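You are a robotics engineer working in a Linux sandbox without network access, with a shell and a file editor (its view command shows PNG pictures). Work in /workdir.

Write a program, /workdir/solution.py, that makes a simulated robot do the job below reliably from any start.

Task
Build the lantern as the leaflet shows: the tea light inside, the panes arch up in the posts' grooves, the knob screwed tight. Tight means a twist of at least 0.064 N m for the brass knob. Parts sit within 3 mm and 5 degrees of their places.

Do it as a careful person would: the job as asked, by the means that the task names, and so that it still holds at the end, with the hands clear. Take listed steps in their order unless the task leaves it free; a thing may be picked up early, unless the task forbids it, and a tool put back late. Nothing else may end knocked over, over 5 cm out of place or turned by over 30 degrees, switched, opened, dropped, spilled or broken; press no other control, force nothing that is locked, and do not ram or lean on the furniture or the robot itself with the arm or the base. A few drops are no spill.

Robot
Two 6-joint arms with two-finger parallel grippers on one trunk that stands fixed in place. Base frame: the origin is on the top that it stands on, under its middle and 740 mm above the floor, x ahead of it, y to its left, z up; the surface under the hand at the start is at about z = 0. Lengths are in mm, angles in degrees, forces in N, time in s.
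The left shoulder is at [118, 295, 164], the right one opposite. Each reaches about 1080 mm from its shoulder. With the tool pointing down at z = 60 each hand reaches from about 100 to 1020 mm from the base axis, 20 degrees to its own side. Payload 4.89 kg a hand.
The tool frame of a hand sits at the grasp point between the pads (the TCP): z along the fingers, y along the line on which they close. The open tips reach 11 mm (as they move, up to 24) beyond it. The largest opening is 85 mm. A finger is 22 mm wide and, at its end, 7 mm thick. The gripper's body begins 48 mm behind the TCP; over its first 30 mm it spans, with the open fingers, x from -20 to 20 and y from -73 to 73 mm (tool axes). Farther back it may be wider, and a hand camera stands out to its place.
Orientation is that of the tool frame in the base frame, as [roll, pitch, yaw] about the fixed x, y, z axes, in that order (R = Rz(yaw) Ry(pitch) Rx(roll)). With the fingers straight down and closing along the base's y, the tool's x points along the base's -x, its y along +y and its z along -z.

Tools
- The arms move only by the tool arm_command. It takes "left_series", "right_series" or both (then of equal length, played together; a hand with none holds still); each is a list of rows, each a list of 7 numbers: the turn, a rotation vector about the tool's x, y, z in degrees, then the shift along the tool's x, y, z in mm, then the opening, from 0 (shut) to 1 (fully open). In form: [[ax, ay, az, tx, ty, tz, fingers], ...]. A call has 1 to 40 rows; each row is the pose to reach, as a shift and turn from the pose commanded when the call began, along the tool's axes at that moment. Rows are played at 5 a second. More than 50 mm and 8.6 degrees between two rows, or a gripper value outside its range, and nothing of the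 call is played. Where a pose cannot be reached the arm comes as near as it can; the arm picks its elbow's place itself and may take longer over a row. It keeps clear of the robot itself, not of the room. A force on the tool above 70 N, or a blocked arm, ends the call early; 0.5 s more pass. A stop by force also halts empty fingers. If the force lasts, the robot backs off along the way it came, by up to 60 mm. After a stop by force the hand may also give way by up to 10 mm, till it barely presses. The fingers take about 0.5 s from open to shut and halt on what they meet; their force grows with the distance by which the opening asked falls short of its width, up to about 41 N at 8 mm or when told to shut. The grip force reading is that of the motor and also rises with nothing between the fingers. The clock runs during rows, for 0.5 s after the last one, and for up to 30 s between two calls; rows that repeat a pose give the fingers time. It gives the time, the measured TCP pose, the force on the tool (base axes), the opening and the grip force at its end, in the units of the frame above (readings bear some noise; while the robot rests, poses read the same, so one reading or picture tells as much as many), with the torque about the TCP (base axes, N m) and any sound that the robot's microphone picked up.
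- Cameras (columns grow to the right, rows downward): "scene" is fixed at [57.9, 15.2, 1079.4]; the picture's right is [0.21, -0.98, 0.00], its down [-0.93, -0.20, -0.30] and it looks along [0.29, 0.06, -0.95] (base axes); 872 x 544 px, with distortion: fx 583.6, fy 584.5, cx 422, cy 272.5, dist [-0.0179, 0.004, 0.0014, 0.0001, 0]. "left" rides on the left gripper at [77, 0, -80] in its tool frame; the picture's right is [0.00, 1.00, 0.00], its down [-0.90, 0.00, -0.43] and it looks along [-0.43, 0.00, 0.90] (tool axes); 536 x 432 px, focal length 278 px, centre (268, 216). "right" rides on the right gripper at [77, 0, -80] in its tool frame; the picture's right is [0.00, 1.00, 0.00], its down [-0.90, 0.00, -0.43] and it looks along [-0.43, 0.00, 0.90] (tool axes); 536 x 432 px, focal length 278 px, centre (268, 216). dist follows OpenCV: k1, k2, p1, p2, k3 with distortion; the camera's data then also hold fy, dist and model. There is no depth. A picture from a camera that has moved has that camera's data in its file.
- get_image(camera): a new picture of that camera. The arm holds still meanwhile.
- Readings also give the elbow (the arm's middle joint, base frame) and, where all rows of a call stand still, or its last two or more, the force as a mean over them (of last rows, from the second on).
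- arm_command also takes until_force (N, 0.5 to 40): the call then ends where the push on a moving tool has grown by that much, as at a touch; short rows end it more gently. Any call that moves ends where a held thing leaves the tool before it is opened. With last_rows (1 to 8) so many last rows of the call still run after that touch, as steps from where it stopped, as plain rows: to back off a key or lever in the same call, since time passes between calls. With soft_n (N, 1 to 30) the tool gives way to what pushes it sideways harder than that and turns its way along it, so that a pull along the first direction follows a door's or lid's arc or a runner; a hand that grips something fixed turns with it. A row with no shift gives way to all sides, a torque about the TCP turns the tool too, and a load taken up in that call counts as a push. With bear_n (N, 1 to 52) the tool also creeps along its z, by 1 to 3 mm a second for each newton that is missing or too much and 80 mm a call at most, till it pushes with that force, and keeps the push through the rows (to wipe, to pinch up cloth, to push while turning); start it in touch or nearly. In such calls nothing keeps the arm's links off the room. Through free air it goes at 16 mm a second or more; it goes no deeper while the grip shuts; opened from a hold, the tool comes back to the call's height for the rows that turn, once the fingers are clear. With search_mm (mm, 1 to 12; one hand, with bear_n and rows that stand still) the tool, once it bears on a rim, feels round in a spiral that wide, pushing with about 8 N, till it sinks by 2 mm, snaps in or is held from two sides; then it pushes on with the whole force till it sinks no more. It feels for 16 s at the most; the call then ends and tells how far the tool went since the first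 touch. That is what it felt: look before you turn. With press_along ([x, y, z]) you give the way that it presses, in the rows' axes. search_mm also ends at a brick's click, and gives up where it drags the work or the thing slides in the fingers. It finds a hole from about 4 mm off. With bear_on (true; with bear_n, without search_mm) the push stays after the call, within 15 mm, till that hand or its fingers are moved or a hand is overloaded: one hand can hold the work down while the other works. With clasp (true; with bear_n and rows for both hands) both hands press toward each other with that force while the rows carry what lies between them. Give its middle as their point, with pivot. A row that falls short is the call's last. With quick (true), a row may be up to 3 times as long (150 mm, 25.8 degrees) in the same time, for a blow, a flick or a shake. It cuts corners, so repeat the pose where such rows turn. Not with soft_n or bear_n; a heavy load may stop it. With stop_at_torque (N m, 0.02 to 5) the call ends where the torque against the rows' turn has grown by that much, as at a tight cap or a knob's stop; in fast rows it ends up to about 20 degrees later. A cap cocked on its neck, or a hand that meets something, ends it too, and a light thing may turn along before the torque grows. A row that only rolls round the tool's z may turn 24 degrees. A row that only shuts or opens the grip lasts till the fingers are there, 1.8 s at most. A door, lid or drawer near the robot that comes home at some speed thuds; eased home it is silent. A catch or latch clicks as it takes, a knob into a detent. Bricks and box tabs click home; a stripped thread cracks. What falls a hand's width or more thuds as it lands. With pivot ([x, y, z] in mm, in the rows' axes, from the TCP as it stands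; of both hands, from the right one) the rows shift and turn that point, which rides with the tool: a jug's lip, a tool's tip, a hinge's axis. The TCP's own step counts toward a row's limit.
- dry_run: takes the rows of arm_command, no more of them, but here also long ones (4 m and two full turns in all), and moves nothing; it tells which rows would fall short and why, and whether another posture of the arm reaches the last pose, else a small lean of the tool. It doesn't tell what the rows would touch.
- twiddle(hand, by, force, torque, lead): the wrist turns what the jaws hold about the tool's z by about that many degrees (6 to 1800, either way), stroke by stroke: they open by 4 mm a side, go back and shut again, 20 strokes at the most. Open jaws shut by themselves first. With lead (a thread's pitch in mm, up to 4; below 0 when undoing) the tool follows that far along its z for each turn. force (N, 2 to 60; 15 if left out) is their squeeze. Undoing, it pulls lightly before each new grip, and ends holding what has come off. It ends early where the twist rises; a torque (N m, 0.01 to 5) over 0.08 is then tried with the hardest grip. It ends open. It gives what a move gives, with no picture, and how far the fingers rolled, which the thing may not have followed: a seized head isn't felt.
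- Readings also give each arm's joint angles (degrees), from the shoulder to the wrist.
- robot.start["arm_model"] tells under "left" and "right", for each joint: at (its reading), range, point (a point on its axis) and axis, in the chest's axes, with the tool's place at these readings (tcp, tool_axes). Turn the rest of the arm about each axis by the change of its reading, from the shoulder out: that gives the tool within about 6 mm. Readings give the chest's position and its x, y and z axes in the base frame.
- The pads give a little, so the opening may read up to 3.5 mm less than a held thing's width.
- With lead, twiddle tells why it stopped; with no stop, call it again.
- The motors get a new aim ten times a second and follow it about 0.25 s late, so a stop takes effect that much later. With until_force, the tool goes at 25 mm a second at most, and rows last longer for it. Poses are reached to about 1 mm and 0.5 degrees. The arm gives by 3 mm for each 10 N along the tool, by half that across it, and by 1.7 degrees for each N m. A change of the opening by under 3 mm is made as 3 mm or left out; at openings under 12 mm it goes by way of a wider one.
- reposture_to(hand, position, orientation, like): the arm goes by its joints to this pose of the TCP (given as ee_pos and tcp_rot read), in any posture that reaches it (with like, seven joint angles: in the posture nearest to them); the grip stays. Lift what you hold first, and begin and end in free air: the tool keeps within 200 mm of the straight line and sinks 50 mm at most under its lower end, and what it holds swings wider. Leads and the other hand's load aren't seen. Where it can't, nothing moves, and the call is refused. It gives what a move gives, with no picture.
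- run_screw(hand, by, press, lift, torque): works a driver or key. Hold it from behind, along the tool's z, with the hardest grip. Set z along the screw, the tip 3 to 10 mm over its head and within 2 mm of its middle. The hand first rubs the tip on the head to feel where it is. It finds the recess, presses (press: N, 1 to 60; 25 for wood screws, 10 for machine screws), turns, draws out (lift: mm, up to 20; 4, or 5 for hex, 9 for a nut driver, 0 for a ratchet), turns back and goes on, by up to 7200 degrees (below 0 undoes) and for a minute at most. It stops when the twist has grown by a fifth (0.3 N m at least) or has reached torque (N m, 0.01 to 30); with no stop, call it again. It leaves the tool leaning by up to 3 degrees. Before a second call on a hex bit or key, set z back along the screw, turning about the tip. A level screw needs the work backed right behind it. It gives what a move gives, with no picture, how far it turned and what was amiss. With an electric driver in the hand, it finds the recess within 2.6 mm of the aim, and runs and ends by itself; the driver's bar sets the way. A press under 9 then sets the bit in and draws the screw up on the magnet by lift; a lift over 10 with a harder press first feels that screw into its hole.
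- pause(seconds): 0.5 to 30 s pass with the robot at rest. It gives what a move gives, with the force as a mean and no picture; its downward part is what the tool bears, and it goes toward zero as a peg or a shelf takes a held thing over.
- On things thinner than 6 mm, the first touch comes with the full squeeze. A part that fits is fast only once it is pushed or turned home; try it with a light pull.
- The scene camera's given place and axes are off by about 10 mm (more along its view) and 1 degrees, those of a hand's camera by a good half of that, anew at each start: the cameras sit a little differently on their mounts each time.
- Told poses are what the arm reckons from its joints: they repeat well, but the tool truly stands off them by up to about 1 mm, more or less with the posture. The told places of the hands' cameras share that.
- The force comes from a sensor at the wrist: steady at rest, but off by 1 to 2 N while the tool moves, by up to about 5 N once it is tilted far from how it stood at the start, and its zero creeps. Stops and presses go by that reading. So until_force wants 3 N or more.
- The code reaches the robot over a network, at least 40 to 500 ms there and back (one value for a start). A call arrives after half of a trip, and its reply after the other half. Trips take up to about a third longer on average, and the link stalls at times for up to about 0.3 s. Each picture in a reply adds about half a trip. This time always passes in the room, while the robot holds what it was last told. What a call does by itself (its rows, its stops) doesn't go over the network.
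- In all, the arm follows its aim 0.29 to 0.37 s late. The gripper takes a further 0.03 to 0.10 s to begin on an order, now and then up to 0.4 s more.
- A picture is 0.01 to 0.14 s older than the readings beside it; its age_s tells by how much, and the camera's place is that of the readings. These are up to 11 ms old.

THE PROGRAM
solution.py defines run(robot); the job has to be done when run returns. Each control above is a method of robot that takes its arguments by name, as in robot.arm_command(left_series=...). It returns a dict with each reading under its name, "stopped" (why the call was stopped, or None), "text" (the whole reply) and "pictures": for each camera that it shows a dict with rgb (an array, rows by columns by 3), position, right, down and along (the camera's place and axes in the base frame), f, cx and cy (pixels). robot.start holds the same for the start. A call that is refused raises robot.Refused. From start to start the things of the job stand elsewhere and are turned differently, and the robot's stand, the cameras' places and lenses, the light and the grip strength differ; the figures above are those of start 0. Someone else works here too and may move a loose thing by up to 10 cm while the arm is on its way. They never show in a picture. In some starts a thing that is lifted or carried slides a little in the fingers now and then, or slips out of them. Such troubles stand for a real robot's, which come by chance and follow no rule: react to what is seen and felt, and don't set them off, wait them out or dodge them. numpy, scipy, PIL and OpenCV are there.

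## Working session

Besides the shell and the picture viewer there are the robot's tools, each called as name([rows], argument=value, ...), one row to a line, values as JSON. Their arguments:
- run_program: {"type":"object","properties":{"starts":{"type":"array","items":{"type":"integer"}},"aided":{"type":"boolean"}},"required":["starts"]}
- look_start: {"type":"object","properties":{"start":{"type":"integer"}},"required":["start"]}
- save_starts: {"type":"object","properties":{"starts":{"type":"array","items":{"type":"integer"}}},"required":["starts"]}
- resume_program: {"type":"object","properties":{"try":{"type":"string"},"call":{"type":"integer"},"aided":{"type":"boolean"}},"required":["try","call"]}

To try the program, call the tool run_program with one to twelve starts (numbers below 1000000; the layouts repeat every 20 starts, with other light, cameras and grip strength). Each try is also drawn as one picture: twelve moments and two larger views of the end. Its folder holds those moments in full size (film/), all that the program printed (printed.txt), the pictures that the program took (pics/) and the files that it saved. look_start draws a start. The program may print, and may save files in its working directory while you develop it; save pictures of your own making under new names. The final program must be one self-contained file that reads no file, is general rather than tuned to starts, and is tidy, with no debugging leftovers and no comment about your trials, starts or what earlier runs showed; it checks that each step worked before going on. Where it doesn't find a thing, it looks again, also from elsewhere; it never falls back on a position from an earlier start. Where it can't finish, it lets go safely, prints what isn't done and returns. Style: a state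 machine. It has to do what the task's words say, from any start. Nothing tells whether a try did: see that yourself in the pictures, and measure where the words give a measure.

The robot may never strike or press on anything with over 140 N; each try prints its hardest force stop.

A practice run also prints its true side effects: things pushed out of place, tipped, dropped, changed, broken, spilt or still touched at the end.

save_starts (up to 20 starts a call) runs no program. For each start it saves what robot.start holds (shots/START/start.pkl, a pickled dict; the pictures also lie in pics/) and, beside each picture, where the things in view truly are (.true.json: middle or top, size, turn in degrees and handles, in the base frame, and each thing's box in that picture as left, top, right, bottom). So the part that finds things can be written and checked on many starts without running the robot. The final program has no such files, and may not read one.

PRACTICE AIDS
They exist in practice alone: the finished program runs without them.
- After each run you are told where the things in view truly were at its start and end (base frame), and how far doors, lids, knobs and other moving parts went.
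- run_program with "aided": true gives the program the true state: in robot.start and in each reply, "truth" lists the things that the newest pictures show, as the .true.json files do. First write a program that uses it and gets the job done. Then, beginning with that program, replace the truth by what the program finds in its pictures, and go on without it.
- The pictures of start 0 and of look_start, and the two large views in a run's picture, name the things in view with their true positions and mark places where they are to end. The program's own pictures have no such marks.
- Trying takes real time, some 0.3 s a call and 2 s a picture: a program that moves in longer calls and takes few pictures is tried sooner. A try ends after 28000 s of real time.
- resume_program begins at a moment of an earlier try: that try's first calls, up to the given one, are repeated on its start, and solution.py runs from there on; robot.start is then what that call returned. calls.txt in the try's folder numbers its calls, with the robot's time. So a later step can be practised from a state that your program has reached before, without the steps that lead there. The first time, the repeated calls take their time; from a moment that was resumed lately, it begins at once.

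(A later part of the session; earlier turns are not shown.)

```bash
cd /workdir; cat src/c_fit.py src/d_arm.py
```

```text
# ------------------------------------------------------------------ pictures


def widen(mask, pixels):
    """A mask grown, or for pixels below 0 shrunk."""
    brush = cv2.getStructuringElement(cv2.MORPH_ELLIPSE, (2 * abs(pixels) + 1,) * 2)
    return (cv2.dilate if pixels > 0 else cv2.erode)(mask.astype(np.uint8), brush) > 0


class View:
    """One picture with its camera; covers lists what the gripper hides in it."""

    def __init__(self, picture, covers=()):
        self.rgb = np.ascontiguousarray(picture["rgb"][:, :, :3])
        self.smooth = cv2.GaussianBlur(self.rgb.astype(np.float32), (0, 0), 0.6)
        u, _, vt = np.linalg.svd(np.c_[picture["right"], picture["down"], picture["along"]])
        self.camera = pose(picture["position"], u @ vt)
        self.tool = None
        self.focal = np.array([picture["f"], picture.get("fy", picture["f"])], float)
        self.centre = np.array([picture["cx"], picture["cy"]], float) - 0.5
        self.dist = np.asarray(picture.get("dist", np.zeros(5)), float)
        self.size = np.array(self.rgb.shape[1::-1])
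        self.covers = list(covers)
        self.cache = {}

    def pixels(self, local):
        """Pixels of points given in the camera's frame."""
        xy = local[..., :2] / np.maximum(local[..., 2:], 1e-3)
        if self.dist.any():
            k1, k2, p1, p2, k3 = self.dist[:5]
            x, y = xy[..., 0], xy[..., 1]
            r2 = np.minimum(x * x + y * y, 3.0)
            k = 1 + r2 * (k1 + r2 * (k2 + r2 * k3))
            xy = np.stack([x * k + 2 * p1 * x * y + p2 * (r2 + 2 * x * x),
                           y * k + p1 * (r2 + 2 * y * y) + 2 * p2 * x * y], -1)
        return xy * self.focal + self.centre

    def project(self, points):
        return self.pixels(apply(inv(self.camera), points))

    def inside(self, uv, margin=0):
        return ((uv >= margin) & (uv <= self.size - 1 - margin)).all(-1)

    def rays(self, uv):
        matrix = np.array([[self.focal[0], 0, self.centre[0]], [0, self.focal[1], self.centre[1]], [0, 0, 1]])
        xy = cv2.undistortPoints(np.asarray(uv, float).reshape(-1, 1, 2), matrix, self.dist)[:, 0]
        return np.c_[xy, np.ones(len(xy))] @ self.camera[:3, :3].T

    def on_level(self, uv, z):
        """Where the pixels' sight lines meet the level z."""
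        rays, eye = self.rays(uv), self.camera[:3, 3]
        return eye + rays * ((z - eye[2]) / np.minimum(rays[:, 2:], -1e-3))

    def lookup(self, image, uv, outside):
        """The nearest values of a map of this picture."""
        at = np.rint(uv).astype(int).clip(0, self.size - 1)
        values = image[at[..., 1], at[..., 0]]
        values[~self.inside(uv)] = outside
        return values

    def outline(self, things, grow=0):
        """The pixels that things, a list of (solids, pose), take up."""
        mask = np.zeros(self.rgb.shape[:2], np.uint8)
        for solids, T in things:
            for solid in solids:
                local = apply(inv(self.camera) @ T, solid.corners)
                if local[:, 2].max() > 15:
                    local[:, 2] = local[:, 2].clip(15)
                    uv = np.rint(self.pixels(local).clip(-4000, 4000) * 8).astype(np.int32)
                    cv2.fillConvexPoly(mask, cv2.convexHull(uv), 1, shift=3)
        return widen(mask, grow)

    def sample(self, uv):
        """Colours between the pixels."""
        image = self.smooth
        uv = np.asarray(uv, np.float32)
        flat = uv.reshape(-1, 2)
        grid = np.zeros((len(flat) // 1024 + 1, 1024, 2), np.float32)
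        grid.reshape(-1, 2)[:len(flat)] = flat
        out = cv2.remap(image, grid, None, cv2.INTER_CUBIC, borderMode=cv2.BORDER_REPLICATE)
        return out.reshape((-1,) + image.shape[2:])[:len(flat)].reshape(uv.shape[:-1] + image.shape[2:])


class Loose:
    """A pose to be fitted. It may stray from its first guess by about sigma
    (mm along, degrees about the axes of frame); a sigma of 0 holds it."""

    def __init__(self, guess, sigma, frame=None, shape=None):
        self.guess, self.shape = guess, shape
        self.frame = guess if frame is None else frame
        self.sigma = np.maximum(np.asarray(sigma, float), 1e-4)
        self.x = np.zeros(6)
        self.seen = self.matched = 0
        self.spread = self.sigma

    @property
    def pose(self):
        return self.frame @ twist(self.x) @ inv(self.frame) @ self.guess

    @property
    def support(self):
        """The share of its visible edges that the pictures bear out."""
        return self.matched / max(self.seen, 1)

    def motion(self, points):
        """How points that ride with the pose move with each unknown."""
        axes = self.frame[:3, :3]
        arm = points - apply(self.frame, self.x[:3])
        turning = np.cross(axes.T[None], arm[:, None]) * np.pi / 180
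        return np.concatenate([np.broadcast_to(axes.T, turning.shape), turning], 1)


def visible_edges(view, camera, body, others):
    """Edge points of a body (in its frame) that show clearly, with pixels and normals."""
    T = body.pose
    eye = camera[:3, 3]
    points, along, number = body.shape.edges(apply(inv(T), eye))
    to_camera = inv(camera) @ T
    local = apply(to_camera, points)
    uv = view.pixels(local)
    step = view.pixels(apply(to_camera, points + 0.5 * along)) - uv
    length = np.linalg.norm(step, axis=1)
    keep = view.inside(uv, 4) & (local[:, 2] > 30) & (length * local[:, 2] > 0.08 * view.focal[0])
    world = apply(T, points)
    for things, grow in (([(body.shape.solids, T)], -0.15), (view.covers, 1.0), (others, 0.3)):
        keep[keep] = ~hidden(things, eye, world[keep], grow)
    step = step[keep] / length[keep, None]
    points, uv, number = points[keep], uv[keep], number[keep]
    normal = np.c_[-step[:, 1], step[:, 0]]
    clear = np.ones(len(uv), bool)
    if len(uv) > 1 and not body.shape.outlined:
        i, j = cKDTree(uv).query_pairs(6.0, output_type="ndarray").T
        apart = np.abs(((uv[i] - uv[j]) * normal[i]).sum(1))
        twin = ((number[i] != number[j]) & (np.abs((normal[i] * normal[j]).sum(1)) > 0.97)
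                & (apart > 0.7) & (apart < 2.4))
        clear[j[twin]] = False
        if not body.shape.cones:
            clear[i[twin]] = False
    return points[clear], uv[clear], normal[clear]


def edge_offsets(view, uv, normal, reach):
    """Along each normal, the offset and strength of the likeliest edge within reach."""
    s = np.arange(-reach - 1.5, reach + 1.6, 0.5)
    along = np.c_[normal[:, 1], -normal[:, 0]]
    line = uv[:, None] + s[None, :, None] * normal[:, None]
    colour = sum(view.sample(line + k * along[:, None]) for k in (-1.0, 0.0, 1.0)) / 3
    change = colour[:, 2:] - colour[:, :-2]
    slope = np.linalg.norm(change, axis=2) / np.sqrt(3)
    noise = 0.9 + 0.012 * colour[:, 2:-2].mean(2)
    mid, before, after = slope[:, 1:-1], slope[:, :-2], slope[:, 2:]
    peak = (mid >= before) & (mid > after) & (mid > noise)
    place = s[2:-2] + 0.25 * (before - after) / np.minimum(before - 2 * mid + after, -1e-6)
    merit = np.where(peak, (mid - 0.5 * noise).clip(0) ** 0.7 * np.exp(-0.5 * (s[2:-2] / (0.6 * reach)) ** 2), 0)
    best = (np.arange(len(uv)), merit.argmax(1))
    return np.where(peak[best], place[best], 0), np.where(peak[best], mid[best] / noise[best], 0)


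def fit(views, bodies, others=(), reaches=(8, 5, 3, 2), cameras=None):
    """Move the bodies till their edges lie on those in the views.

    cameras gives for each view the loose corrections (in its own frame) of its camera."""
    cameras = cameras or [[] for _ in views]
    unknowns = list(dict.fromkeys(list(bodies) + [c for cs in cameras for c in cs]))
    column = {u: slice(6 * i, 6 * i + 6) for i, u in enumerate(unknowns)}
    prior = np.concatenate([u.sigma for u in unknowns]) ** -2.0

    def camera_of(k):
        T = views[k].camera
        for correction in cameras[k]:
            T = T @ correction.pose
        return T

    for reach in reaches:
        found = []
        for k, view in enumerate(views):
            for body in bodies:
                rest = list(others) + [(b.shape.solids, b.pose) for b in bodies if b is not body]
                points, uv, normal = visible_edges(view, camera_of(k), body, rest)
                if len(points):
                    offset, strength = edge_offsets(view, uv, normal, reach)
                    found.append((k, body, points, uv + offset[:, None] * normal, normal, strength))
        for scale in np.maximum(reach * np.array([0.5, 0.35, 0.2, 0.15]), 0.35):
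            matrix = np.diag(prior)
            vector = -prior * np.concatenate([u.x for u in unknowns])
            for body in bodies:
                body.seen = body.matched = 0
            for k, body, points, target, normal, strength in found:
                camera, world = camera_of(k), apply(body.pose, points)
                local = apply(inv(camera), world)
                miss = ((target - views[k].pixels(local)) * normal).sum(1)
                pull = normal * views[k].focal / local[:, 2:]
                pull = np.c_[pull, -(pull * local[:, :2]).sum(1) / local[:, 2]]
                rows = np.zeros((len(points), len(prior)))
                rows[:, column[body]] = np.einsum("nij,nj->ni", body.motion(world), pull @ camera[:3, :3].T)
                for correction in cameras[k]:
                    rows[:, column[correction]] = -np.einsum("nij,nj->ni", correction.motion(local), pull)
                weight = (strength / 6).clip(0, 1) ** 2 / (1 + (miss / scale) ** 2) ** 2 / 0.5 ** 2
                matrix = matrix + rows.T @ (rows * weight[:, None])
                vector = vector + rows.T @ (weight * miss)
                body.seen += len(points)
                body.matched += int(((strength > 1.5) & (np.abs(miss) < 0.8)).sum())
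            change = np.linalg.solve(matrix, vector)
            for u in unknowns:
                u.x = u.x + change[column[u]]
    spread = np.sqrt(np.diag(np.linalg.inv(matrix)))
    for u in unknowns:
        u.spread = spread[column[u]]


def edge_strength(view, uv, normal):
    """How clearly the picture has edges across these normals at these pixels, 0 to 1."""
    if "tensor" not in view.cache:
        soft = cv2.GaussianBlur(view.smooth, (0, 0), 0.8)
        level = 6 + 0.1 * soft.mean(2, keepdims=True)
        gx, gy = (cv2.Sobel(soft, cv2.CV_32F, *order, scale=0.25) / level for order in ((1, 0), (0, 1)))
        view.cache["tensor"] = np.dstack([(gx * gx).mean(2), 2 * (gx * gy).mean(2), (gy * gy).mean(2)])
    tensor = view.lookup(view.cache["tensor"], uv, 0.0)
    power = tensor[..., 0] * normal[:, 0] ** 2 + tensor[..., 1] * normal.prod(1) + tensor[..., 2] * normal[:, 1] ** 2
    return np.tanh(np.sqrt(power.clip(0)) * 1.5)


def grid(*spans):
    """All twists with each of the six values within +-span in the given step."""
    return np.array(list(itertools.product(*[np.arange(-s, s + 1e-6, d) if s else [0] for s, d in spans])))


def moved_points(frame, twists, points):
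    """World points after each of many twists about the axes of frame."""
    turned = np.einsum("kij,nj->kni", Rotation.from_rotvec(twists[:, 3:], degrees=True).as_matrix(),
                       apply(inv(frame), points))
    return apply(frame, turned + twists[:, None, :3])


def scan(views, body, twists, others=()):
    """Set a body to that twist of many which puts its edges on the strongest ones in the views."""
    merit = np.zeros(len(twists))
    for view in views:
        points, _, normal = visible_edges(view, view.camera, body, others)
        every = slice(None, None, len(points) // 150 + 1)
        world = apply(body.guess, points[every])
        for k in range(0, len(twists) if len(world) else 0, 2000):
            uv = view.project(moved_points(body.frame, twists[k:k + 2000], world))
            merit[k:k + 2000] += edge_strength(view, uv, normal[every]).sum(1)
    body.x = twists[np.argmax(merit - 1e-3 * np.abs(twists).sum(1))].astype(float)

# ------------------------------------------------------------------ the robot

DOWN = np.diag([-1.0, 1.0, -1.0])
OPEN = 85.0


class Trouble(Exception):
    """A step did not work out."""


def tip_reach(width):
    """How far the finger tips stand beyond the TCP at an opening."""
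    return 24.5 - 57 + np.sqrt(57 ** 2 - (min(width, OPEN) / 2 - 5.2) ** 2)


def finger_solids(width):
    half, tip = max(width, 0) / 2, tip_reach(width)
    solids = []
    for s in (1, -1):
        solids += [box(-11, 11, s * half, s * (half + 8), tip - 38, tip),
                   box(-8, 8, s * (half + 7), s * (half + 15), tip - 45, tip - 4),
                   box(-14, 14, s * half, s * (half + 20), tip - 58, tip - 36),
                   box(-19, 19, s * half, s * min(half + 46, 74), -88, tip - 50)]
    return solids + [box(-19, 19, -half - 1, half + 1, -88, -42)]


HAND_SOLIDS = [drum(40, -200, 40, -80), box(-56, -34, -18, 18, -122, -83),
               box(60, 98, -18, 18, -112, -72), box(30, 70, -10, 10, -135, -90)]
WRIST, LINK_RADIUS = -242 * Z, 62.0


@functools.cache
def hand_points(width):
    """Points on the surface of a gripper that is so far open."""
    return np.vstack([surface_points(s, 4.0 if s.corners[:, 2].max() > 0 else 10.0)
                      for s in finger_solids(width) + HAND_SOLIDS])


def cross_matrix(v):
    return np.array([[0, -v[2], v[1]], [v[2], 0, -v[0]], [-v[1], v[0], 0]])


class Chain:
    """An arm's kinematics, from the model that the robot gives of itself."""

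    def __init__(self, model, chest):
        self.used = [i for i, axis in enumerate(model["axis"]) if np.any(axis)]
        self.zero = np.array(model["at"])[self.used]
        self.limits = np.array(model["range"], float)[self.used]
        self.limits[4] = 10, 170          # clear of the wrist's singular poses
        self.points = apply(chest, np.array(model["point"])[self.used])
        self.axes = np.array([chest[:3, :3] @ unit(model["axis"][i]) for i in self.used])
        self.crosses = [(cross_matrix(a), cross_matrix(a) @ cross_matrix(a)) for a in self.axes]
        u, _, vt = np.linalg.svd(np.array(model["tool_axes"]).T)
        self.tool = chest @ pose(model["tcp"], u @ vt)

    def forward(self, q):
        """The tool's pose, and each joint's point and axis."""
        R, t = np.eye(3), np.zeros(3)
        points, axes = np.zeros((2, len(q), 3))
        for i, a in enumerate(np.radians(q - self.zero)):
            points[i], axes[i] = R @ self.points[i] + t, R @ self.axes[i]
            R = R @ (np.eye(3) + np.sin(a) * self.crosses[i][0] + (1 - np.cos(a)) * self.crosses[i][1])
            t = points[i] - R @ self.points[i]
        return pose(t, R) @ self.tool, points, axes

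    def solve(self, T, q):
        """Joint angles for a pose, reached from q without a change of posture, or None."""
        for _ in range(25):
            now, points, axes = self.forward(q)
            off = T[:3, 3] - now[:3, 3]
            E = T[:3, :3] @ now[:3, :3].T
            turned = 0.5 * np.array([E[2, 1] - E[1, 2], E[0, 2] - E[2, 0], E[1, 0] - E[0, 1]])
            if np.abs(off).max() < 0.5 and np.abs(turned).max() < 0.002:
                return q
            J = np.c_[np.cross(axes, now[:3, 3] - points), 200 * axes].T
            step = np.degrees(np.linalg.solve(J.T @ J + 25 * np.eye(len(q)), J.T @ np.r_[off, 200 * turned]))
            q = q + step / max(1, np.abs(step).max() / 15)
        return None

    def allows(self, q, margin):
        """Whether the angles of the first joints, or of all, lie in their ranges."""
        low, high = self.limits[:len(q)].T
        return bool(((q > low + margin) & (q < high - margin)).all())

    def track(self, A, q, B, margin=2.0):
        """Joint angles at B after a straight move from A, and the roll about the tool's z on the way."""
        roll = roll_between(A, B)
        for T in between(A, B, roll, 120, 25):
            q = self.solve(T, q)
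            if q is None or not self.allows(q[:-1], margin):
                return None, roll
        _, _, axes = self.forward(q)
        extra = wrap(q[-1]) - q[-1]
        q = np.r_[q[:-1], q[-1] + extra]
        roll += extra * np.sign(axes[-1] @ B[:3, 2])
        return (q if self.allows(q, margin) else None), roll


def roll_between(A, B):
    R = (swing(A[:3, 2], B[:3, 2]) @ A[:3, :3]).T @ B[:3, :3]
    return np.degrees(np.arctan2(R[1, 0], R[0, 0]))


def between(A, B, roll, step, angle):
    """Poses on the straight way from A to B, with the given roll about the tool's z."""
    tilt = rotvec(swing(A[:3, 2], B[:3, 2]))
    way = B[:3, 3] - A[:3, 3]
    n = int(np.ceil(max(np.linalg.norm(way) / step, np.hypot(np.linalg.norm(tilt), roll) / angle, 1e-6)))
    return [pose(A[:3, 3] + t * way, twist(np.r_[0, 0, 0, t * tilt])[:3, :3] @ A[:3, :3] @ turn(Z, t * roll))
            for t in np.arange(1, n + 1) / n]


class Hand:
    """One arm with its gripper and camera."""

    def __init__(self, rig, side):
        self.rig, self.side = rig, side
        start = rig.read
        self.chain = Chain(start["arm_model"][side], pose(start["chest position"], np.array(start["chest axes"]).T))
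        self.base = self.chain.points[0]
        self.outward = np.sign(self.base[1])
        self.bias = np.eye(4)
        self.mount = inv(self.tool) @ View(start["pictures"][side]).camera
        self.aim, self.opening = self.tool, OPEN
        self.home = pose((340, self.outward * 287, 420), turn(Y, 15) @ DOWN)
        self.home_joints = self.chain.track(self.tool, self.joints, self.home)[0]

    def reading(self, name):
        return np.array(self.rig.read[f"{self.side}_{name}"], float)

    @property
    def tool(self):
        axes = Rotation.from_euler("xyz", self.reading("tcp_rot"), degrees=True).as_matrix()
        return self.bias @ pose(self.reading("ee_pos"), axes)

    @property
    def joints(self):
        return self.reading("joint angles")[self.chain.used]

    @property
    def width(self):
        return float(self.reading("grip_width"))

    @property
    def force(self):
        return self.reading("wrist_force")

    def holds(self, width):
        """Whether the shut fingers have something of this width between them."""
        return max(width - 4, 0.8) < self.width < width + 2.5

    def posture(self, T):
        """Joint angles for a pose, or None where the arm cannot take it with some play."""
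        if np.linalg.norm((apply(T, WRIST) - self.base)[:2]) < 238:
            return None
        return self.chain.track(self.home, self.home_joints, T, 8.0)[0]

    def links(self, q):
        """Points along the middle of the forearm and the wrist."""
        T, joints, _ = self.chain.forward(q)
        line = np.vstack([joints[2:5], apply(T, 1.1 * WRIST), apply(T, 0.85 * WRIST)])
        return np.vstack([np.linspace(a, b, 6) for a, b in zip(line, line[1:])])

    def room_from_arm(self, points, q):
        """How far points keep from the arm's base, shoulder and upper arm."""
        _, joints, axes = self.chain.forward(q)
        upper = joints[2] - joints[1]
        line = [joints[0] * (1, 1, 0), joints[0], joints[1], joints[1] + upper - axes[1] * (upper @ axes[1])]
        middle = np.vstack([np.linspace(a, b, 12) for a, b in zip(line, line[1:])])
        return cKDTree(middle).query(points)[0].min(initial=np.inf) - LINK_RADIUS - 8

    def rows(self, poses):
        rows, last = [], np.zeros(3)
        for T in poses:
            S = inv(self.aim) @ T
            turned = rotvec(S)
            last = min(turned, turned - 360 * unit(turned), key=lambda v: np.linalg.norm(v - last))
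            rows.append([float(v) for v in (*last, *S[:3, 3], self.opening / OPEN)])
        return {f"{self.side}_series": rows}

    def play(self, poses, **options):
        """Go through the poses; tells whether the touch that the options ask for ended the move."""
        while poses:
            n = 1
            while n < min(len(poses), 40) and gap(self.aim, poses[n])[1] < 160:
                n += 1
            stopped = self.rig.call("arm_command", **self.rows(poses[:n]), **options)["stopped"]
            if stopped and "as was asked" in stopped:
                way = unit(poses[n - 1][:3, 3] - self.aim[:3, 3])
                row = min(poses[:n], key=lambda T: sum(gap(T, self.tool)))
                self.aim = pose(way * ((self.tool - row)[:3, 3] @ way)) @ row
                return True
            self.aim, poses = poses[n - 1], poses[n:]
            if stopped or gap(self.aim, self.tool)[0] > 8:
                self.aim = self.tool
                raise Trouble(stopped or f"the {self.side} arm fell short")
            self.aim = self.aim @ twist(0.1 * untwist(inv(self.aim) @ self.tool))
        return False

    def route(self, goals, step=40.0, angle=8.0):
        """Poses along straight moves through the goals, with the wrist kept in its range."""
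        poses, T, q = [], self.aim, self.joints
        for goal in goals:
            q, roll = self.chain.track(T, q, goal)
            if q is None:
                return None
            poses += between(T, goal, roll, step, angle)
            T = goal
        return poses

    def obstacle_on(self, goals):
        """What the robot itself has against this route, or None."""
        poses = self.route(goals, 150.0, 45.0)
        if poses is None:
            return "out of reach"
        reply = self.rig.call("dry_run", **self.rows(poses[-40:]))
        return reply["text"] if "short" in reply["text"] else None

    def move(self, *goals, step=40.0, **options):
        poses = self.route(goals, step)
        if poses is None:
            raise Trouble(f"the {self.side} arm cannot reach {np.round(goals[-1][:3, 3])}")
        return self.play(poses, **options)

    def set_fingers(self, opening, rows=3):
        self.opening = float(np.clip(opening, 0, OPEN))
        self.play([self.aim] * rows)

    def look(self):
        picture = self.rig.call("get_image", camera=self.side)["pictures"][self.side]
        view = View(picture, self.rig.covers(self))
        view.tool, view.camera = self.tool, self.tool @ self.mount
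        return view


class Rig:
    """The robot, with its newest readings."""

    def __init__(self, robot):
        self.robot = robot
        self.read = dict(robot.start)
        self.hands = [Hand(self, "left"), Hand(self, "right")]

    def call(self, name, **arguments):
        reply = getattr(self.robot, name)(**arguments)
        self.read.update(reply)
        return reply

    def scene(self):
        return View(self.call("get_image", camera="scene")["pictures"]["scene"], self.covers())

    def covers(self, looking=None):
        return [(finger_solids(hand.width) + ([] if hand is looking else HAND_SOLIDS), hand.tool) for hand in self.hands]

    def other(self, hand):
        return self.hands[hand is self.hands[0]]
```

```bash
cd /workdir; cat src/e_find.py src/f_world.py
```

```text
# ------------------------------------------------------------------ finding things by their colours


def ramp(values, zero, one):
    return ((values - zero) / (one - zero)).clip(0, 1)


def colours(view):
    """Maps, 0 to 1, of the kit's colours; the grey of the work top is the measure."""
    if "colours" in view.cache:
        return view.cache["colours"]
    rows, columns = np.mgrid[4:view.size[1]:8, 4:view.size[0]:8].reshape(2, -1)
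    ground = view.on_level(np.c_[columns, rows], 0)
    free = ~view.outline(view.covers, 4)[rows, columns]
    near = free & (ground[:, 0] > 80) & (ground[:, 0] < 540) & (np.abs(ground[:, 1]) < 500)
    samples = view.smooth[rows, columns][near if near.sum() > 200 else free]
    plain = np.ptp(samples, axis=1) < 0.25 * samples.mean(1)
    samples = samples[plain] if plain.sum() > 100 else samples
    level = samples.mean(1)
    middling = (level >= np.percentile(level, 25)) & (level <= np.percentile(level, 75))
    rgb = (view.smooth + 5) / (np.median(samples[middling], 0) + 5)
    warm, yellow, bright = np.log(rgb[..., 0] / rgb[..., 1]), np.log(rgb[..., 1] / rgb[..., 2]), rgb.mean(2)
    glare = ramp(view.smooth[..., 0], 235, 250) * ramp(yellow, 0.17, 0.27)
    grey = ramp(np.abs(warm - 0.03), 0.2, 0.13) * ramp(yellow, 0.32, 0.22)
    tint = cv2.erode(cv2.GaussianBlur(warm + yellow, (0, 0), 1.0), np.ones((3, 3)))
    cream = ramp(tint, 0.045, 0.085) * ramp(bright, 0.35, 0.5) * cv2.erode(grey, np.ones((3, 3)))
    view.cache["colours"] = maps = {
        "brass": np.maximum(ramp(yellow, 0.5, 0.7) * ramp(warm, -0.05, 0.05) * ramp(warm, 0.7, 0.55), glare),
        "wood": ramp(yellow, 0.13, 0.25) * ramp(warm, 0.05, 0.13) * ramp(warm, 0.6, 0.45),
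        "green": ramp(warm, -0.12, -0.22) * ramp(yellow, 0.08, 0.18),
        "red": ramp(warm, 0.35, 0.6) * ramp(yellow, 0.45, 0.3),
        "dark": ramp(bright, 0.85, 0.7) * grey,
        "pale": grey * (1 - glare) * np.maximum(ramp(bright, 1.35, 1.6) * ramp(yellow, -0.03, 0.01), cream)}
    return maps


def find_foot(views):
    """The foot's rough pose, from the board's rim, its racks and the dark foot, and how well they match."""
    cell, half = 4.0, 95
    xs, ys = np.arange(-200, 900, cell), np.arange(-800, 800, cell)
    spots = np.stack([*np.meshgrid(xs, ys, indexing="ij"), np.full((len(xs), len(ys)), 15.0)], -1)
    plans, seen = np.zeros((2,) + spots.shape[:2], np.float32), np.zeros(spots.shape[:2], np.float32)
    for view in views:
        uv = view.project(spots)
        clear = view.lookup(~view.outline(view.covers, 6), uv, False)
        seen += clear
        for plan, colour in zip(plans, ("wood", "dark")):
            plan += clear * view.lookup(cv2.blur(colours(view)[colour], (3, 3)), uv, 0)
    plans /= np.maximum(seen, 1)
    local = np.stack([*np.mgrid[-half:half + 1, -half:half + 1] * cell, np.full((2 * half + 1,) * 2, -19.0)], -1)
    depth = [s.distance(local.reshape(-1, 3) * (1, 1, 0) + s.middle * Z).reshape(local.shape[:2])
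             for s in [BOARD, FOOT.solids[0]] + RACKS]
    wood = ((depth[0] <= 0) & (depth[0] > -4.2)) + 0.5 * (np.min(depth[2:], 0) < 0)
    patterns = [cv2.GaussianBlur(p.astype(np.float32), (0, 0), 1.2) for p in (wood, depth[1] < 0)]
    best = (-1.0, None)
    for yaw in np.arange(-180, 180, 2.0):
        turning = cv2.getRotationMatrix2D((half, half), yaw, 1)
        wood_match, dark_match = (cv2.matchTemplate(plan, cv2.warpAffine(p, turning, p.shape), method)
                                  for plan, p, method in zip(plans, patterns, (cv2.TM_CCORR_NORMED, cv2.TM_CCORR)))
        match = wood_match * (0.5 + 0.5 * dark_match / patterns[1].sum())
        i, j = np.unravel_index(match.argmax(), match.shape)
        if match[i, j] > best[0]:
            best = (match[i, j], upright((xs[i + half], ys[j + half], FOOT_TOP), yaw))
    return best[1], best[0]


def find_leaflet(views, foot):
    """The pose of the leaflet's stand, in the middle of its front edge."""
    slope = unit((193, 0, 265))
    inside = [s * slope + y * Y for s in (8, 30, 60) for y in np.linspace(-203, 203, 12)]
    outside = [s * slope + y * Y for s in range(10, 100, 10) for y in (-222, 222)]
    outside += [(-10, y, 0) for y in np.linspace(-200, 200, 12)]
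    guess = foot @ shift(LEAFLET_AHEAD, 0, -FOOT_TOP)
    twists = grid((25, 5), (300, 6), (0, 0), (0, 0), (0, 0), (4, 2))
    merit = np.zeros(len(twists))
    for view in views:
        pale = np.where(view.outline(view.covers, 6), 0, colours(view)["pale"] - 0.5)
        for points, sign in ((inside, 1), (outside, -1)):
            merit += sign * view.lookup(pale, view.project(moved_points(guess, twists, apply(guess, points))), 0).sum(1)
    return guess @ twist(twists[merit.argmax()])


def gaps(points, known, foot):
    """How far each point keeps from the ground and from the known things; below 0 inside."""
    return np.min([points[:, 2], BOARD.distance(apply(inv(foot), points))]
                  + [solid.distance(apply(inv(T), points)) for solids, T in known for solid in solids], 0)


def sightings(view, part, known, masks, foot):
    """Places where a patch of the part's colour and of about its size shows, outside the masks."""
    mask = (colours(view)[part.colour] > 0.5) & ~view.outline(view.covers + masks, 2)
    thin = 1 if part is PANE else 2
    labels, count = ndimage.label(widen(widen(widen(mask, 1), -thin - 1), thin))
    found = []
    for k, region in enumerate(ndimage.find_objects(labels)):
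        patch = ndimage.binary_fill_holes(labels[region] == k + 1)
        uv = np.array(ndimage.center_of_mass(patch))[::-1] + (region[1].start, region[0].start)
        sight = np.linspace(view.camera[:3, 3], view.on_level(uv, -1)[0], 200)
        behind = sight[np.argmax(gaps(sight, known, foot) < 0)]
        place = view.on_level(uv, behind[2] + min(part.middle[2], part.radius))[0]
        x, y, _ = apply(inv(foot), place)
        if place[0] < 60 or x > 230 or abs(y) > 560:
            continue
        ratio = patch.sum() * (np.linalg.norm(place - view.camera[:3, 3]) / view.focal[0]) ** 2 / part.area
        if 0.2 < ratio < 4:
            found.append((abs(np.log(ratio)), place))
    return [place for _, place in sorted(found, key=lambda f: f[0])]


def ground_under(points, foot):
    """Height of the table, the board, the racks or the foot under each point."""
    local = apply(inv(foot), points)
    height = np.zeros(local.shape[:-1])
    for solid in [BOARD] + RACKS + FOOT.solids:
        height[((local > solid.low) & (local < solid.high))[..., :2].all(-1)] = foot[2, 3] + solid.high[2]
    return height


def resting(part, ways, place, foot):
    """The pose of a part that has its middle over place and is turned in that of the ways which lets it sink lowest."""
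    points = np.einsum("kij,nj->kni", ways, part.points - part.middle) + place
    rise = (ground_under(points, foot) - points[..., 2]).max(1)
    axes = ways[rise.argmin()]
    return pose(place + rise.min() * Z - axes @ part.middle, axes)


def settled(part, T, foot):
    """The pose that a part near T comes to: flat on what is under it, or tipped over an edge."""
    axis = T[:3, 2]
    axes = swing(axis, Z if lean(T) < 55 else axis * (1, 1, 0)) @ T[:3, :3]
    most = np.degrees(np.arctan2(BOARD_TOP, 0.8 * part.radius)) + 8
    tips = [np.eye(3)] + [turn(foot[:3, :3] @ turn(Z, 90 * k) @ X, a) for k in range(4) for a in np.linspace(0, most, 30)[1:]]
    return resting(part, np.array(tips) @ axes, apply(T, part.middle), foot)


def attitudes(part):
    """Ways in which a part may lie: upright, leaning over an edge, or toppled."""
    yaws = np.arange(0, 360 / part.turns, 6.0) if part.turns else [0.0]
    slant = min(22.0, 700 / part.radius)
    leans = [np.eye(3)] + [turn(turn(Z, a) @ X, slant) for a in range(0, 360, 90)]
    ways = [[L @ turn(Z, yaw) for yaw in yaws] for L in leans]
    if part.rolls:
        ways += [[turn(Z, yaw + a) @ turn(Y, 90) for yaw in np.arange(0, 90, 7.5)] for a in range(0, 360, 90)]
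    return ways


def likeness(views, part, T, known):
    """How well a part's outline at T matches a patch of its colour, 0 to 1; the worst view counts."""
    scores = []
    for view in views:
        maps = colours(view)
        free = ~view.outline(view.covers + known, 2)
        own = view.outline([(part.hull, T)])
        inside, round_it = widen(own, -1) & free, widen(own, 5) & ~widen(own, 2) & free
        if inside.sum() > max(12, 0.25 * widen(own, -1).sum()) and round_it.any():
            score = min(1.0, maps[part.colour][inside].mean() / 0.85) - maps[part.colour][round_it].mean()
            for colour, point in part.marks:
                uv = view.project(apply(T, [point]))
                if view.lookup(free, uv, False)[0] and not hidden([(part.hull, T)], view.camera[:3, 3], apply(T, [point]), 0):
                    score -= 0.15 * (1 - view.lookup(maps[colour], uv, 0)[0])
            scores.append(score)
    return min(scores, default=0.0)


def sureness(views, part, body, known):
    """How well colour and edges speak for a fitted body, 0 to 1; many good edges make up for a dull colour."""
    like = likeness(views, part, body.pose, known)
    return max(0.6 * like + 0.4 * body.support, min(body.support - 0.13, like + 0.35) * (body.seen > 120))


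def refit(views, part, T, known, sigma, reaches):
    """A part fitted from T on, by level shifts, a rise, and turns about its middle."""
    body = Loose(T, sigma, pose(apply(T, part.middle)), part.shape)
    fit(views, [body], known, reaches)
    return body


def refine(views, part, T, known, foot):
    """The pose of a loose part that is about at T, and how sure that is, 0 to 1."""
    turning = 5 if part.turns or lean(T) > 55 else 0
    free = refit(views, part, T, known, (4, 4, 4, 8, 8, turning), (6, 4, 3, 2))
    free = body = refit(views, part, free.pose, known, (4, 4, 4, 8, 8, turning), (3, 2))
    for reaches in ((6, 4, 3), (3, 2)):
        body = refit(views, part, settled(part, body.pose, foot), known, (4, 4, 0.4, 0.2, 0.2, turning), reaches)
    return max([(body.pose, sureness(views, part, body, known)), (free.pose, sureness(views, part, free, known) - 0.12)],
               key=lambda found: found[1])


def recognise(views, part, place, known, foot, reach=15):
    """The part's pose near place and how sure that is, 0 to 1."""
    shifts = grid((reach, 3), (reach, 3), (0, 0))
    probes = part.points[::len(part.points) // 80 + 1]
    maps = [np.where(view.outline(view.covers + known, 1), 0.5, cv2.blur(colours(view)[part.colour], (3, 3)))
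            for view in views]
    trials = []
    for ways in attitudes(part):
        poses = [resting(part, axes[None], place, foot) for axes in ways]
        points = np.array([apply(T, probes) for T in poses])[:, None] + shifts[None, :, None]
        merit = sum(view.lookup(m, view.project(points), 0.5).mean(-1) for view, m in zip(views, maps))
        i, j = np.unravel_index((merit - 1e-4 * np.abs(shifts).sum(1)).argmax(), merit.shape)
        trials.append((merit[i, j], pose(shifts[j]) @ poses[i]))
    enough = max(merit for merit, _ in trials) - 0.12 * len(views)
    found = [refine(views, part, T, known, foot) for merit, T in trials if merit > enough]
    found += [refine(views, part, T @ part.flip, known, foot) for T, sure in found if lean(T) > 55 and sure > 0.4]
    return max(found, key=lambda f: f[1])


def tumble(views, part, place, masks, foot, seed):
    """A pose near place, in any attitude, in which the part lies on its colour: the best of many guesses breed."""
    random, parents, children = np.random.default_rng(seed), 60, 40
    maps = [np.where(view.outline(view.covers + masks, 1), np.float32(0.45), colours(view)[part.colour]) for view in views]
    turns = Rotation.from_quat(random.normal(size=(parents * children, 4)))
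    middles = place + 15 * random.normal(size=(parents * children, 3))
    for spread in np.geomspace(1, 0.05, 16):
        points = np.einsum("kij,nj->kni", turns.as_matrix(), part.probes - part.middle) + middles[:, None]
        height = (points[..., 2] - ground_under(points, foot)).min(1)
        merit = np.mean([view.lookup(cv2.GaussianBlur(m, (0, 0), 0.8 + spread * part.size / 20), view.project(points), 0.45)
                         for view, m in zip(views, maps)], (0, 2))
        merit -= np.clip(-0.02 * (height + 1), 0, 0.2) + np.clip(0.002 * (height - 2), 0, 0.05)
        best = np.repeat(np.argsort(-merit)[:parents], children)
        noise = spread * random.normal(size=(len(best), 6)) * (np.arange(len(best)) % children > 0)[:, None]
        turns = Rotation.from_rotvec(30 * noise[:, 3:], degrees=True) * turns[best]
        middles = middles[best] + (4 + part.size / 12) * noise[:, :3]
    return pose(middles[0], turns[0].as_matrix()) @ pose(-part.middle)


def judge(views, part, body, known, masks):
    """How well colour and edges speak for a fitted body that may lie on or behind other things, 0 to 1."""
    shown, marked = [], []
    for view in views:
        free, eye = ~view.outline(view.covers + masks, 1), view.camera[:3, 3]
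        for values, spots, own in ((shown, [(part.colour, part.probes)], []),
                                   (marked, [(c, [p]) for c, p in part.marks], [(part.hull, body.pose)])):
            for colour, points in spots:
                points = apply(body.pose, points)
                uv = view.project(points)
                open_to_view = view.lookup(free, uv, False) & ~hidden(known + own, eye, points, -1.5)
                values.extend(view.lookup(colours(view)[colour], uv, 0)[open_to_view])
    if len(shown) < 20:
        return 0.0
    return 0.5 * min(1, np.mean(shown) / 0.85) + 0.5 * body.support - 0.2 * (1 - np.mean(marked or [0.7 if part.marks else 1]))


def oddness(part, T, known, foot):
    """How unlikely a pose is for a part at rest, 0 to 1: it sinks into things, or nothing bears its middle."""
    points = apply(T, part.points)
    room = gaps(points, known, foot)
    sunk = -(gaps(points, [], foot) if part in (POST, PANE, HOLDER) else room).min()
    if room.min() > 3:
        return 1.0
    contacts = cv2.convexHull(points[room <= 3, :2].astype(np.float32))
    overhang = -cv2.pointPolygonTest(contacts, tuple(apply(T, part.middle)[:2]), True)
    return max(ramp(sunk, 3, 8), ramp(np.float64(overhang), 0, 6))


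def unravel(views, part, place, known, masks, foot, guesses=()):
    """The pose of a part that has fallen near place, and how sure that is, 0 to 1."""
    twins = [spin(Z, a) for a in (0, 22, 45, 67)] if part is POST else [np.eye(4), part.flip]
    guesses = [*guesses, *(tumble(views, part, place, masks, foot, seed) for seed in range(3))]
    if part not in (POST, PANE):
        guesses.append(recognise(views, part, apply(guesses[-1], part.middle), masks, foot, 9)[0])
    if part in (FRAME, ROOF) and place[2] > 100:
        guesses.append(recognise(views, part, place, masks, raised(foot, 105 + 5 * (part is ROOF)), 30)[0])
    found = []
    for T in guesses:
        for twin in twins:
            body = refit(views, part, T @ twin, known, (4, 4, 4, 8, 8, 8), (6, 4, 3, 2))
            body = refit(views, part, body.pose, known, (4, 4, 4, 8, 8, 8), (3, 2))
            sure = judge(views, part, body, known, masks) - 0.2 * oddness(part, body.pose, known, foot)
            found.append((sure + 0.25 * np.log(1 + body.matched), body.pose, sure))
    return max(found, key=lambda f: f[0])[1:]


def in_rack(views, part, T, known):
    """The fitted body of a post or a pane that stands in its rack about at T."""
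    body = Loose(T, (2, 2, 0.4, 1.5 if part is PANE else 0.4, 0.4, 1), shape=part.shape)
    scan(views, body, grid((2, 1), (1, 1), (0, 0), (2.4, 0.6) if part is PANE else (0, 0), (0, 0), (0, 0)), known)
    fit(views, [body], known, reaches=(3, 2, 2))
    return body


def grooves_forward(views, T):
    """A post's pose, turned so that the dark notches in its top lie on its x and y."""
    notch = np.array([(x, y, 120) for x in (5, 6, 7) for y in (-0.5, 0, 0.5)])
    solid = np.array([(x, y, 120) for x in (5, 6) for y in (-4.5, 4.5)])
    dark = np.zeros(4)
    for view, k in itertools.product(views, range(4)):
        inside, beside = (view.sample(view.project(apply(T @ spin(Z, 90 * k), p))).mean() for p in (notch, solid))
        dark[k] += (1 - inside / beside) / len(views)
    return T @ spin(Z, 90 * (dark + np.roll(dark, -1)).argmax())

# ------------------------------------------------------------------ the work place

MAST = box(-200, 75, -75, 75, 0, 1200)
BOUNDS = [box(350, 450, -900, 900, -29, 1200), box(-600, 450, 775, 875, -29, 1200)]
CARRY_HEIGHT = 85.0


class Thing:
    """One part of the kit, where it was last seen, and its stand in a rack as long as it may be there."""

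    def __init__(self, part, T=None):
        self.part, self.pose = part, T
        self.stand = T
        self.fallen = False               # whether it may lie in any attitude, and on other things


class World:
    """What is known to stand where."""

    def __init__(self, foot, leaflet):
        self.foot, self.leaflet = foot, leaflet
        self.things = [Thing(part) for part in (FRAME, ROOF, HOLDER, LIGHT, KNOB)]
        for part, stands, yaw in ((POST, POST_STANDS, 0), (PANE, PANE_STANDS, 90)):
            self.things += [Thing(part, foot @ upright((x, y, BOARD_TOP - FOOT_TOP), yaw)) for x, y in stands]

    def move_foot(self, foot):
        for thing in self.things:
            if thing.stand is not None:
                thing.pose = thing.stand = foot @ inv(self.foot) @ thing.stand
        self.foot = foot

    def known(self, *without):
        """The solids that stand on the work top, with their poses."""
        return ([(FOOT.solids + RACKS, self.foot), ([LEAFLET], self.leaflet)]
                + [(t.part.shape.solids, t.pose) for t in self.things if t.pose is not None and t not in without])

    def missing(self):
        return [thing for thing in self.things if thing.pose is None]

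    def alike(self, thing):
        """What stands on the work top and shows the same colour as a thing."""
        return [([LEAFLET], self.leaflet)] + [(t.part.shape.solids, t.pose) for t in self.things
                                              if t.pose is not None and t is not thing and t.part.colour == thing.part.colour]

    def room(self, points, *without, enough=30.0):
        """How far points keep from everything, up to enough."""
        least = min(enough, points[:, 2].min())
        for solids, T in self.known(*without) + [([BOARD] + BOUNDS, self.foot), ([MAST], np.eye(4))]:
            local = apply(inv(T), points)
            for solid in solids:
                near = ((local > solid.low - least) & (local < solid.high + least)).all(1)
                if near.any():
                    least = min(least, solid.distance(local[near]).min())
                if least <= 0:
                    return 0.0
        return least

    def free_spots(self, thing, radius):
        """Level places with nothing within radius."""
        disc = np.vstack([circle(r, 0, 24) for r in np.linspace(2, radius, 6)])
        for x, y in itertools.product(range(-210, 111, 20), range(-420, 421, 20)):
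            place = apply(self.foot, (x, y, 0)) * (1, 1, 0)
            ground = ground_under(place + disc, self.foot)
            if place[0] > 140 and np.ptp(ground[:96]) == 0 and ground.max() <= BOARD_TOP:
                if all(self.room(place + disc + (ground.max() + z) * Z, thing, enough=3) > 2.9 for z in (3, 12)):
                    yield place + ground[0] * Z

    def ways_out(self, thing):
        """Short level shifts that a thing is free to make, those that end in the most open place first."""
        points = apply(thing.pose, thing.part.points) + 3 * Z
        disc = np.vstack([circle(r, points[:, 2].min(), 24) for r in range(20, 140, 20)]) + points.mean(0) * (1, 1, 0)
        free = [move for move in np.vstack([circle(45, 0, 12), circle(20, 0, 12)])
                if all(self.room(points + t * move, thing) > 0 for t in (0.5, 1))]
        return sorted(free, key=lambda move: ((gaps(disc + move, self.known(thing), self.foot) < 0) | ((disc + move)[:, 0] < 100)).sum())


def not_along(direction):
    """Rates lines of sight by how nearly they run along a level direction."""
    return lambda sight, T: 70 * (unit(sight[:2]) @ unit(direction[:2])) ** 2


def unlike(sights):
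    """Rates lines of sight by how near they come to earlier ones."""
    return lambda sight, T: 160 * max(np.exp(-(np.linalg.norm(sight - unit(s)) / 0.55) ** 2) for s in sights)


class Pilot:
    """Finds poses and ways on which a hand and its load keep clear of the world."""

    def __init__(self, world):
        self.world = world

    def room_at(self, hand, T, width, *without):
        """The room round a gripper at T; 0 where the arm cannot be there."""
        room = self.world.room(apply(T, hand_points(round(width))), *without)
        if room > 0:
            q = hand.posture(T)
            if q is None or self.world.room(hand.links(q), *without, enough=LINK_RADIUS) < LINK_RADIUS:
                return 0.0
        return room

    def is_clear(self, hand, goals, load):
        """Whether the way through the goals has room; near its ends it need have no more than they have."""
        poses = hand.route(goals, 5.0, 3.0)
        if poses is None:
            return False
        points = np.vstack([hand_points(round(max(hand.width, hand.opening))), load])
        ends = [(T, self.world.room(apply(T, points)), apply(T, points)[:, 2].min()) for T in (hand.aim, goals[-1])]
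        q = hand.joints
        from_arm = min(25, hand.room_from_arm(apply(hand.aim, load), q) - 3)
        spread, room = apply(hand.aim, points), ends[0][1]
        for T in poses:
            if np.linalg.norm(apply(T, points[::10]) - spread[::10], axis=1).max() < room:
                continue
            spread = apply(T, points)
            room = self.world.room(spread)
            away = [np.linalg.norm((T - end)[:2, 3]) + gap(T, end)[1] for end, _, _ in ends]
            needed = min(25, *[0.7 * at_end + 0.4 * d for (_, at_end, _), d in zip(ends, away)])
            height = min(CARRY_HEIGHT, *[low - 3 + d for (_, _, low), d in zip(ends, away)])
            if spread[:, 2].min() < height or room < needed:
                return False
            if len(load):
                q = hand.chain.solve(T, q)
                if q is None or hand.room_from_arm(apply(T, load), q) < from_arm:
                    return False
        return True

    def way(self, hand, goal, onward=(), load=()):
        """Goals that lead a hand to a pose from which it can go onward, or None."""
        start, load = hand.aim, np.reshape(load, (-1, 3))
        top = max(start[2, 3], goal[2, 3])
        hub = pose(apply(self.world.foot, (0, 100 * hand.outward, 0)), goal[:3, :3])
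        firsts = [start] + [pose(80 * unit((start[:3, 3] - point) * (1, 1, 0)) + rise * Z) @ start
                            for point, rise in ((hand.base, 80), (self.world.foot[:3, 3], 40))] + [start @ shift(0, 0, -80)]
        ways = [[goal]] + [[first] + [raised(T, height - T[2, 3]) for T in (first, *via, goal)] + [goal]
                           for via, first in itertools.product(([], [hub]), firsts)
                           for height in np.arange(top, max(top, 400) + 1, 35) if height >= first[2, 3]]
        for goals in itertools.islice((goals for goals in ways if self.is_clear(hand, goals, load)), 0, 9, 2):
            obstacle = hand.obstacle_on(goals + list(onward))
            if not obstacle:
                return goals
            if "no clear posture reaches the last" in obstacle:
                break
        return None

    def go(self, hand, goal, onward=(), load=()):
        """Take a hand to a pose, if there is a way."""
        goals = self.way(hand, goal, onward, load)
        if goals is not None:
            hand.move(*goals)
        return goals is not None

    def park(self, hand, busy=0.0):
        """Take a hand away from the foot and from the y at which the other one is busy."""
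        edge = max(hand.outward * self.world.foot[1, 3] + 50, hand.outward * busy)
        for margin in (280, 220, 160):
            spot = hand.home.copy()
            spot[1, 3] = hand.outward * max(abs(spot[1, 3]), edge + margin)
            if gap(hand.tool, spot)[0] < 10 or self.go(hand, spot):
                return
        raise Trouble(f"the {hand.side} arm finds no way aside")

    def face(self, hand, points, without=(), dislike=lambda sight, T: 0, distance=190.0):
        """Set a hand's camera on points, if there is a free place; dislike rates a line of sight and its tool pose."""
        target, options = points.mean(0), []
        for yaw, tilt, far, aside in itertools.product(range(0, 360, 30), (0, 15, -15, 30, -30), (1, 1.3, 1.7),
                                                       ((0, 0), (0, -0.3), (0.4, 0), (-0.4, 0))):
            axes = turn(Z, yaw) @ turn(Y, tilt) @ DOWN
            sight = axes @ hand.mount[:3, :3] @ unit((*aside, 1))
            eye = target - far * distance * sight
            T = pose(eye - axes @ hand.mount[:3, 3], axes)
            cost = (0.6 * abs(tilt) + 60 * (far - 1) + 30 * np.linalg.norm(aside) + 0.08 * gap(T, hand.tool)[1]
                    + 300 * max(0, -sight[2] - 0.95) + dislike(sight, T))
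            options.append((cost, T, eye))
        known = self.world.known(*without)
        exposed = gaps(points, known, self.world.foot) > 0
        usable = (T for most in (0.25, 0.7) for _, T, eye in sorted(options, key=lambda option: option[0])
                  if hidden(known, eye, points[exposed], 0).sum() <= most * exposed.sum()
                  and self.room_at(hand, T, hand.opening) > 24)
        return any(self.go(hand, T) for T in itertools.islice(usable, 0, 60, 5))
```

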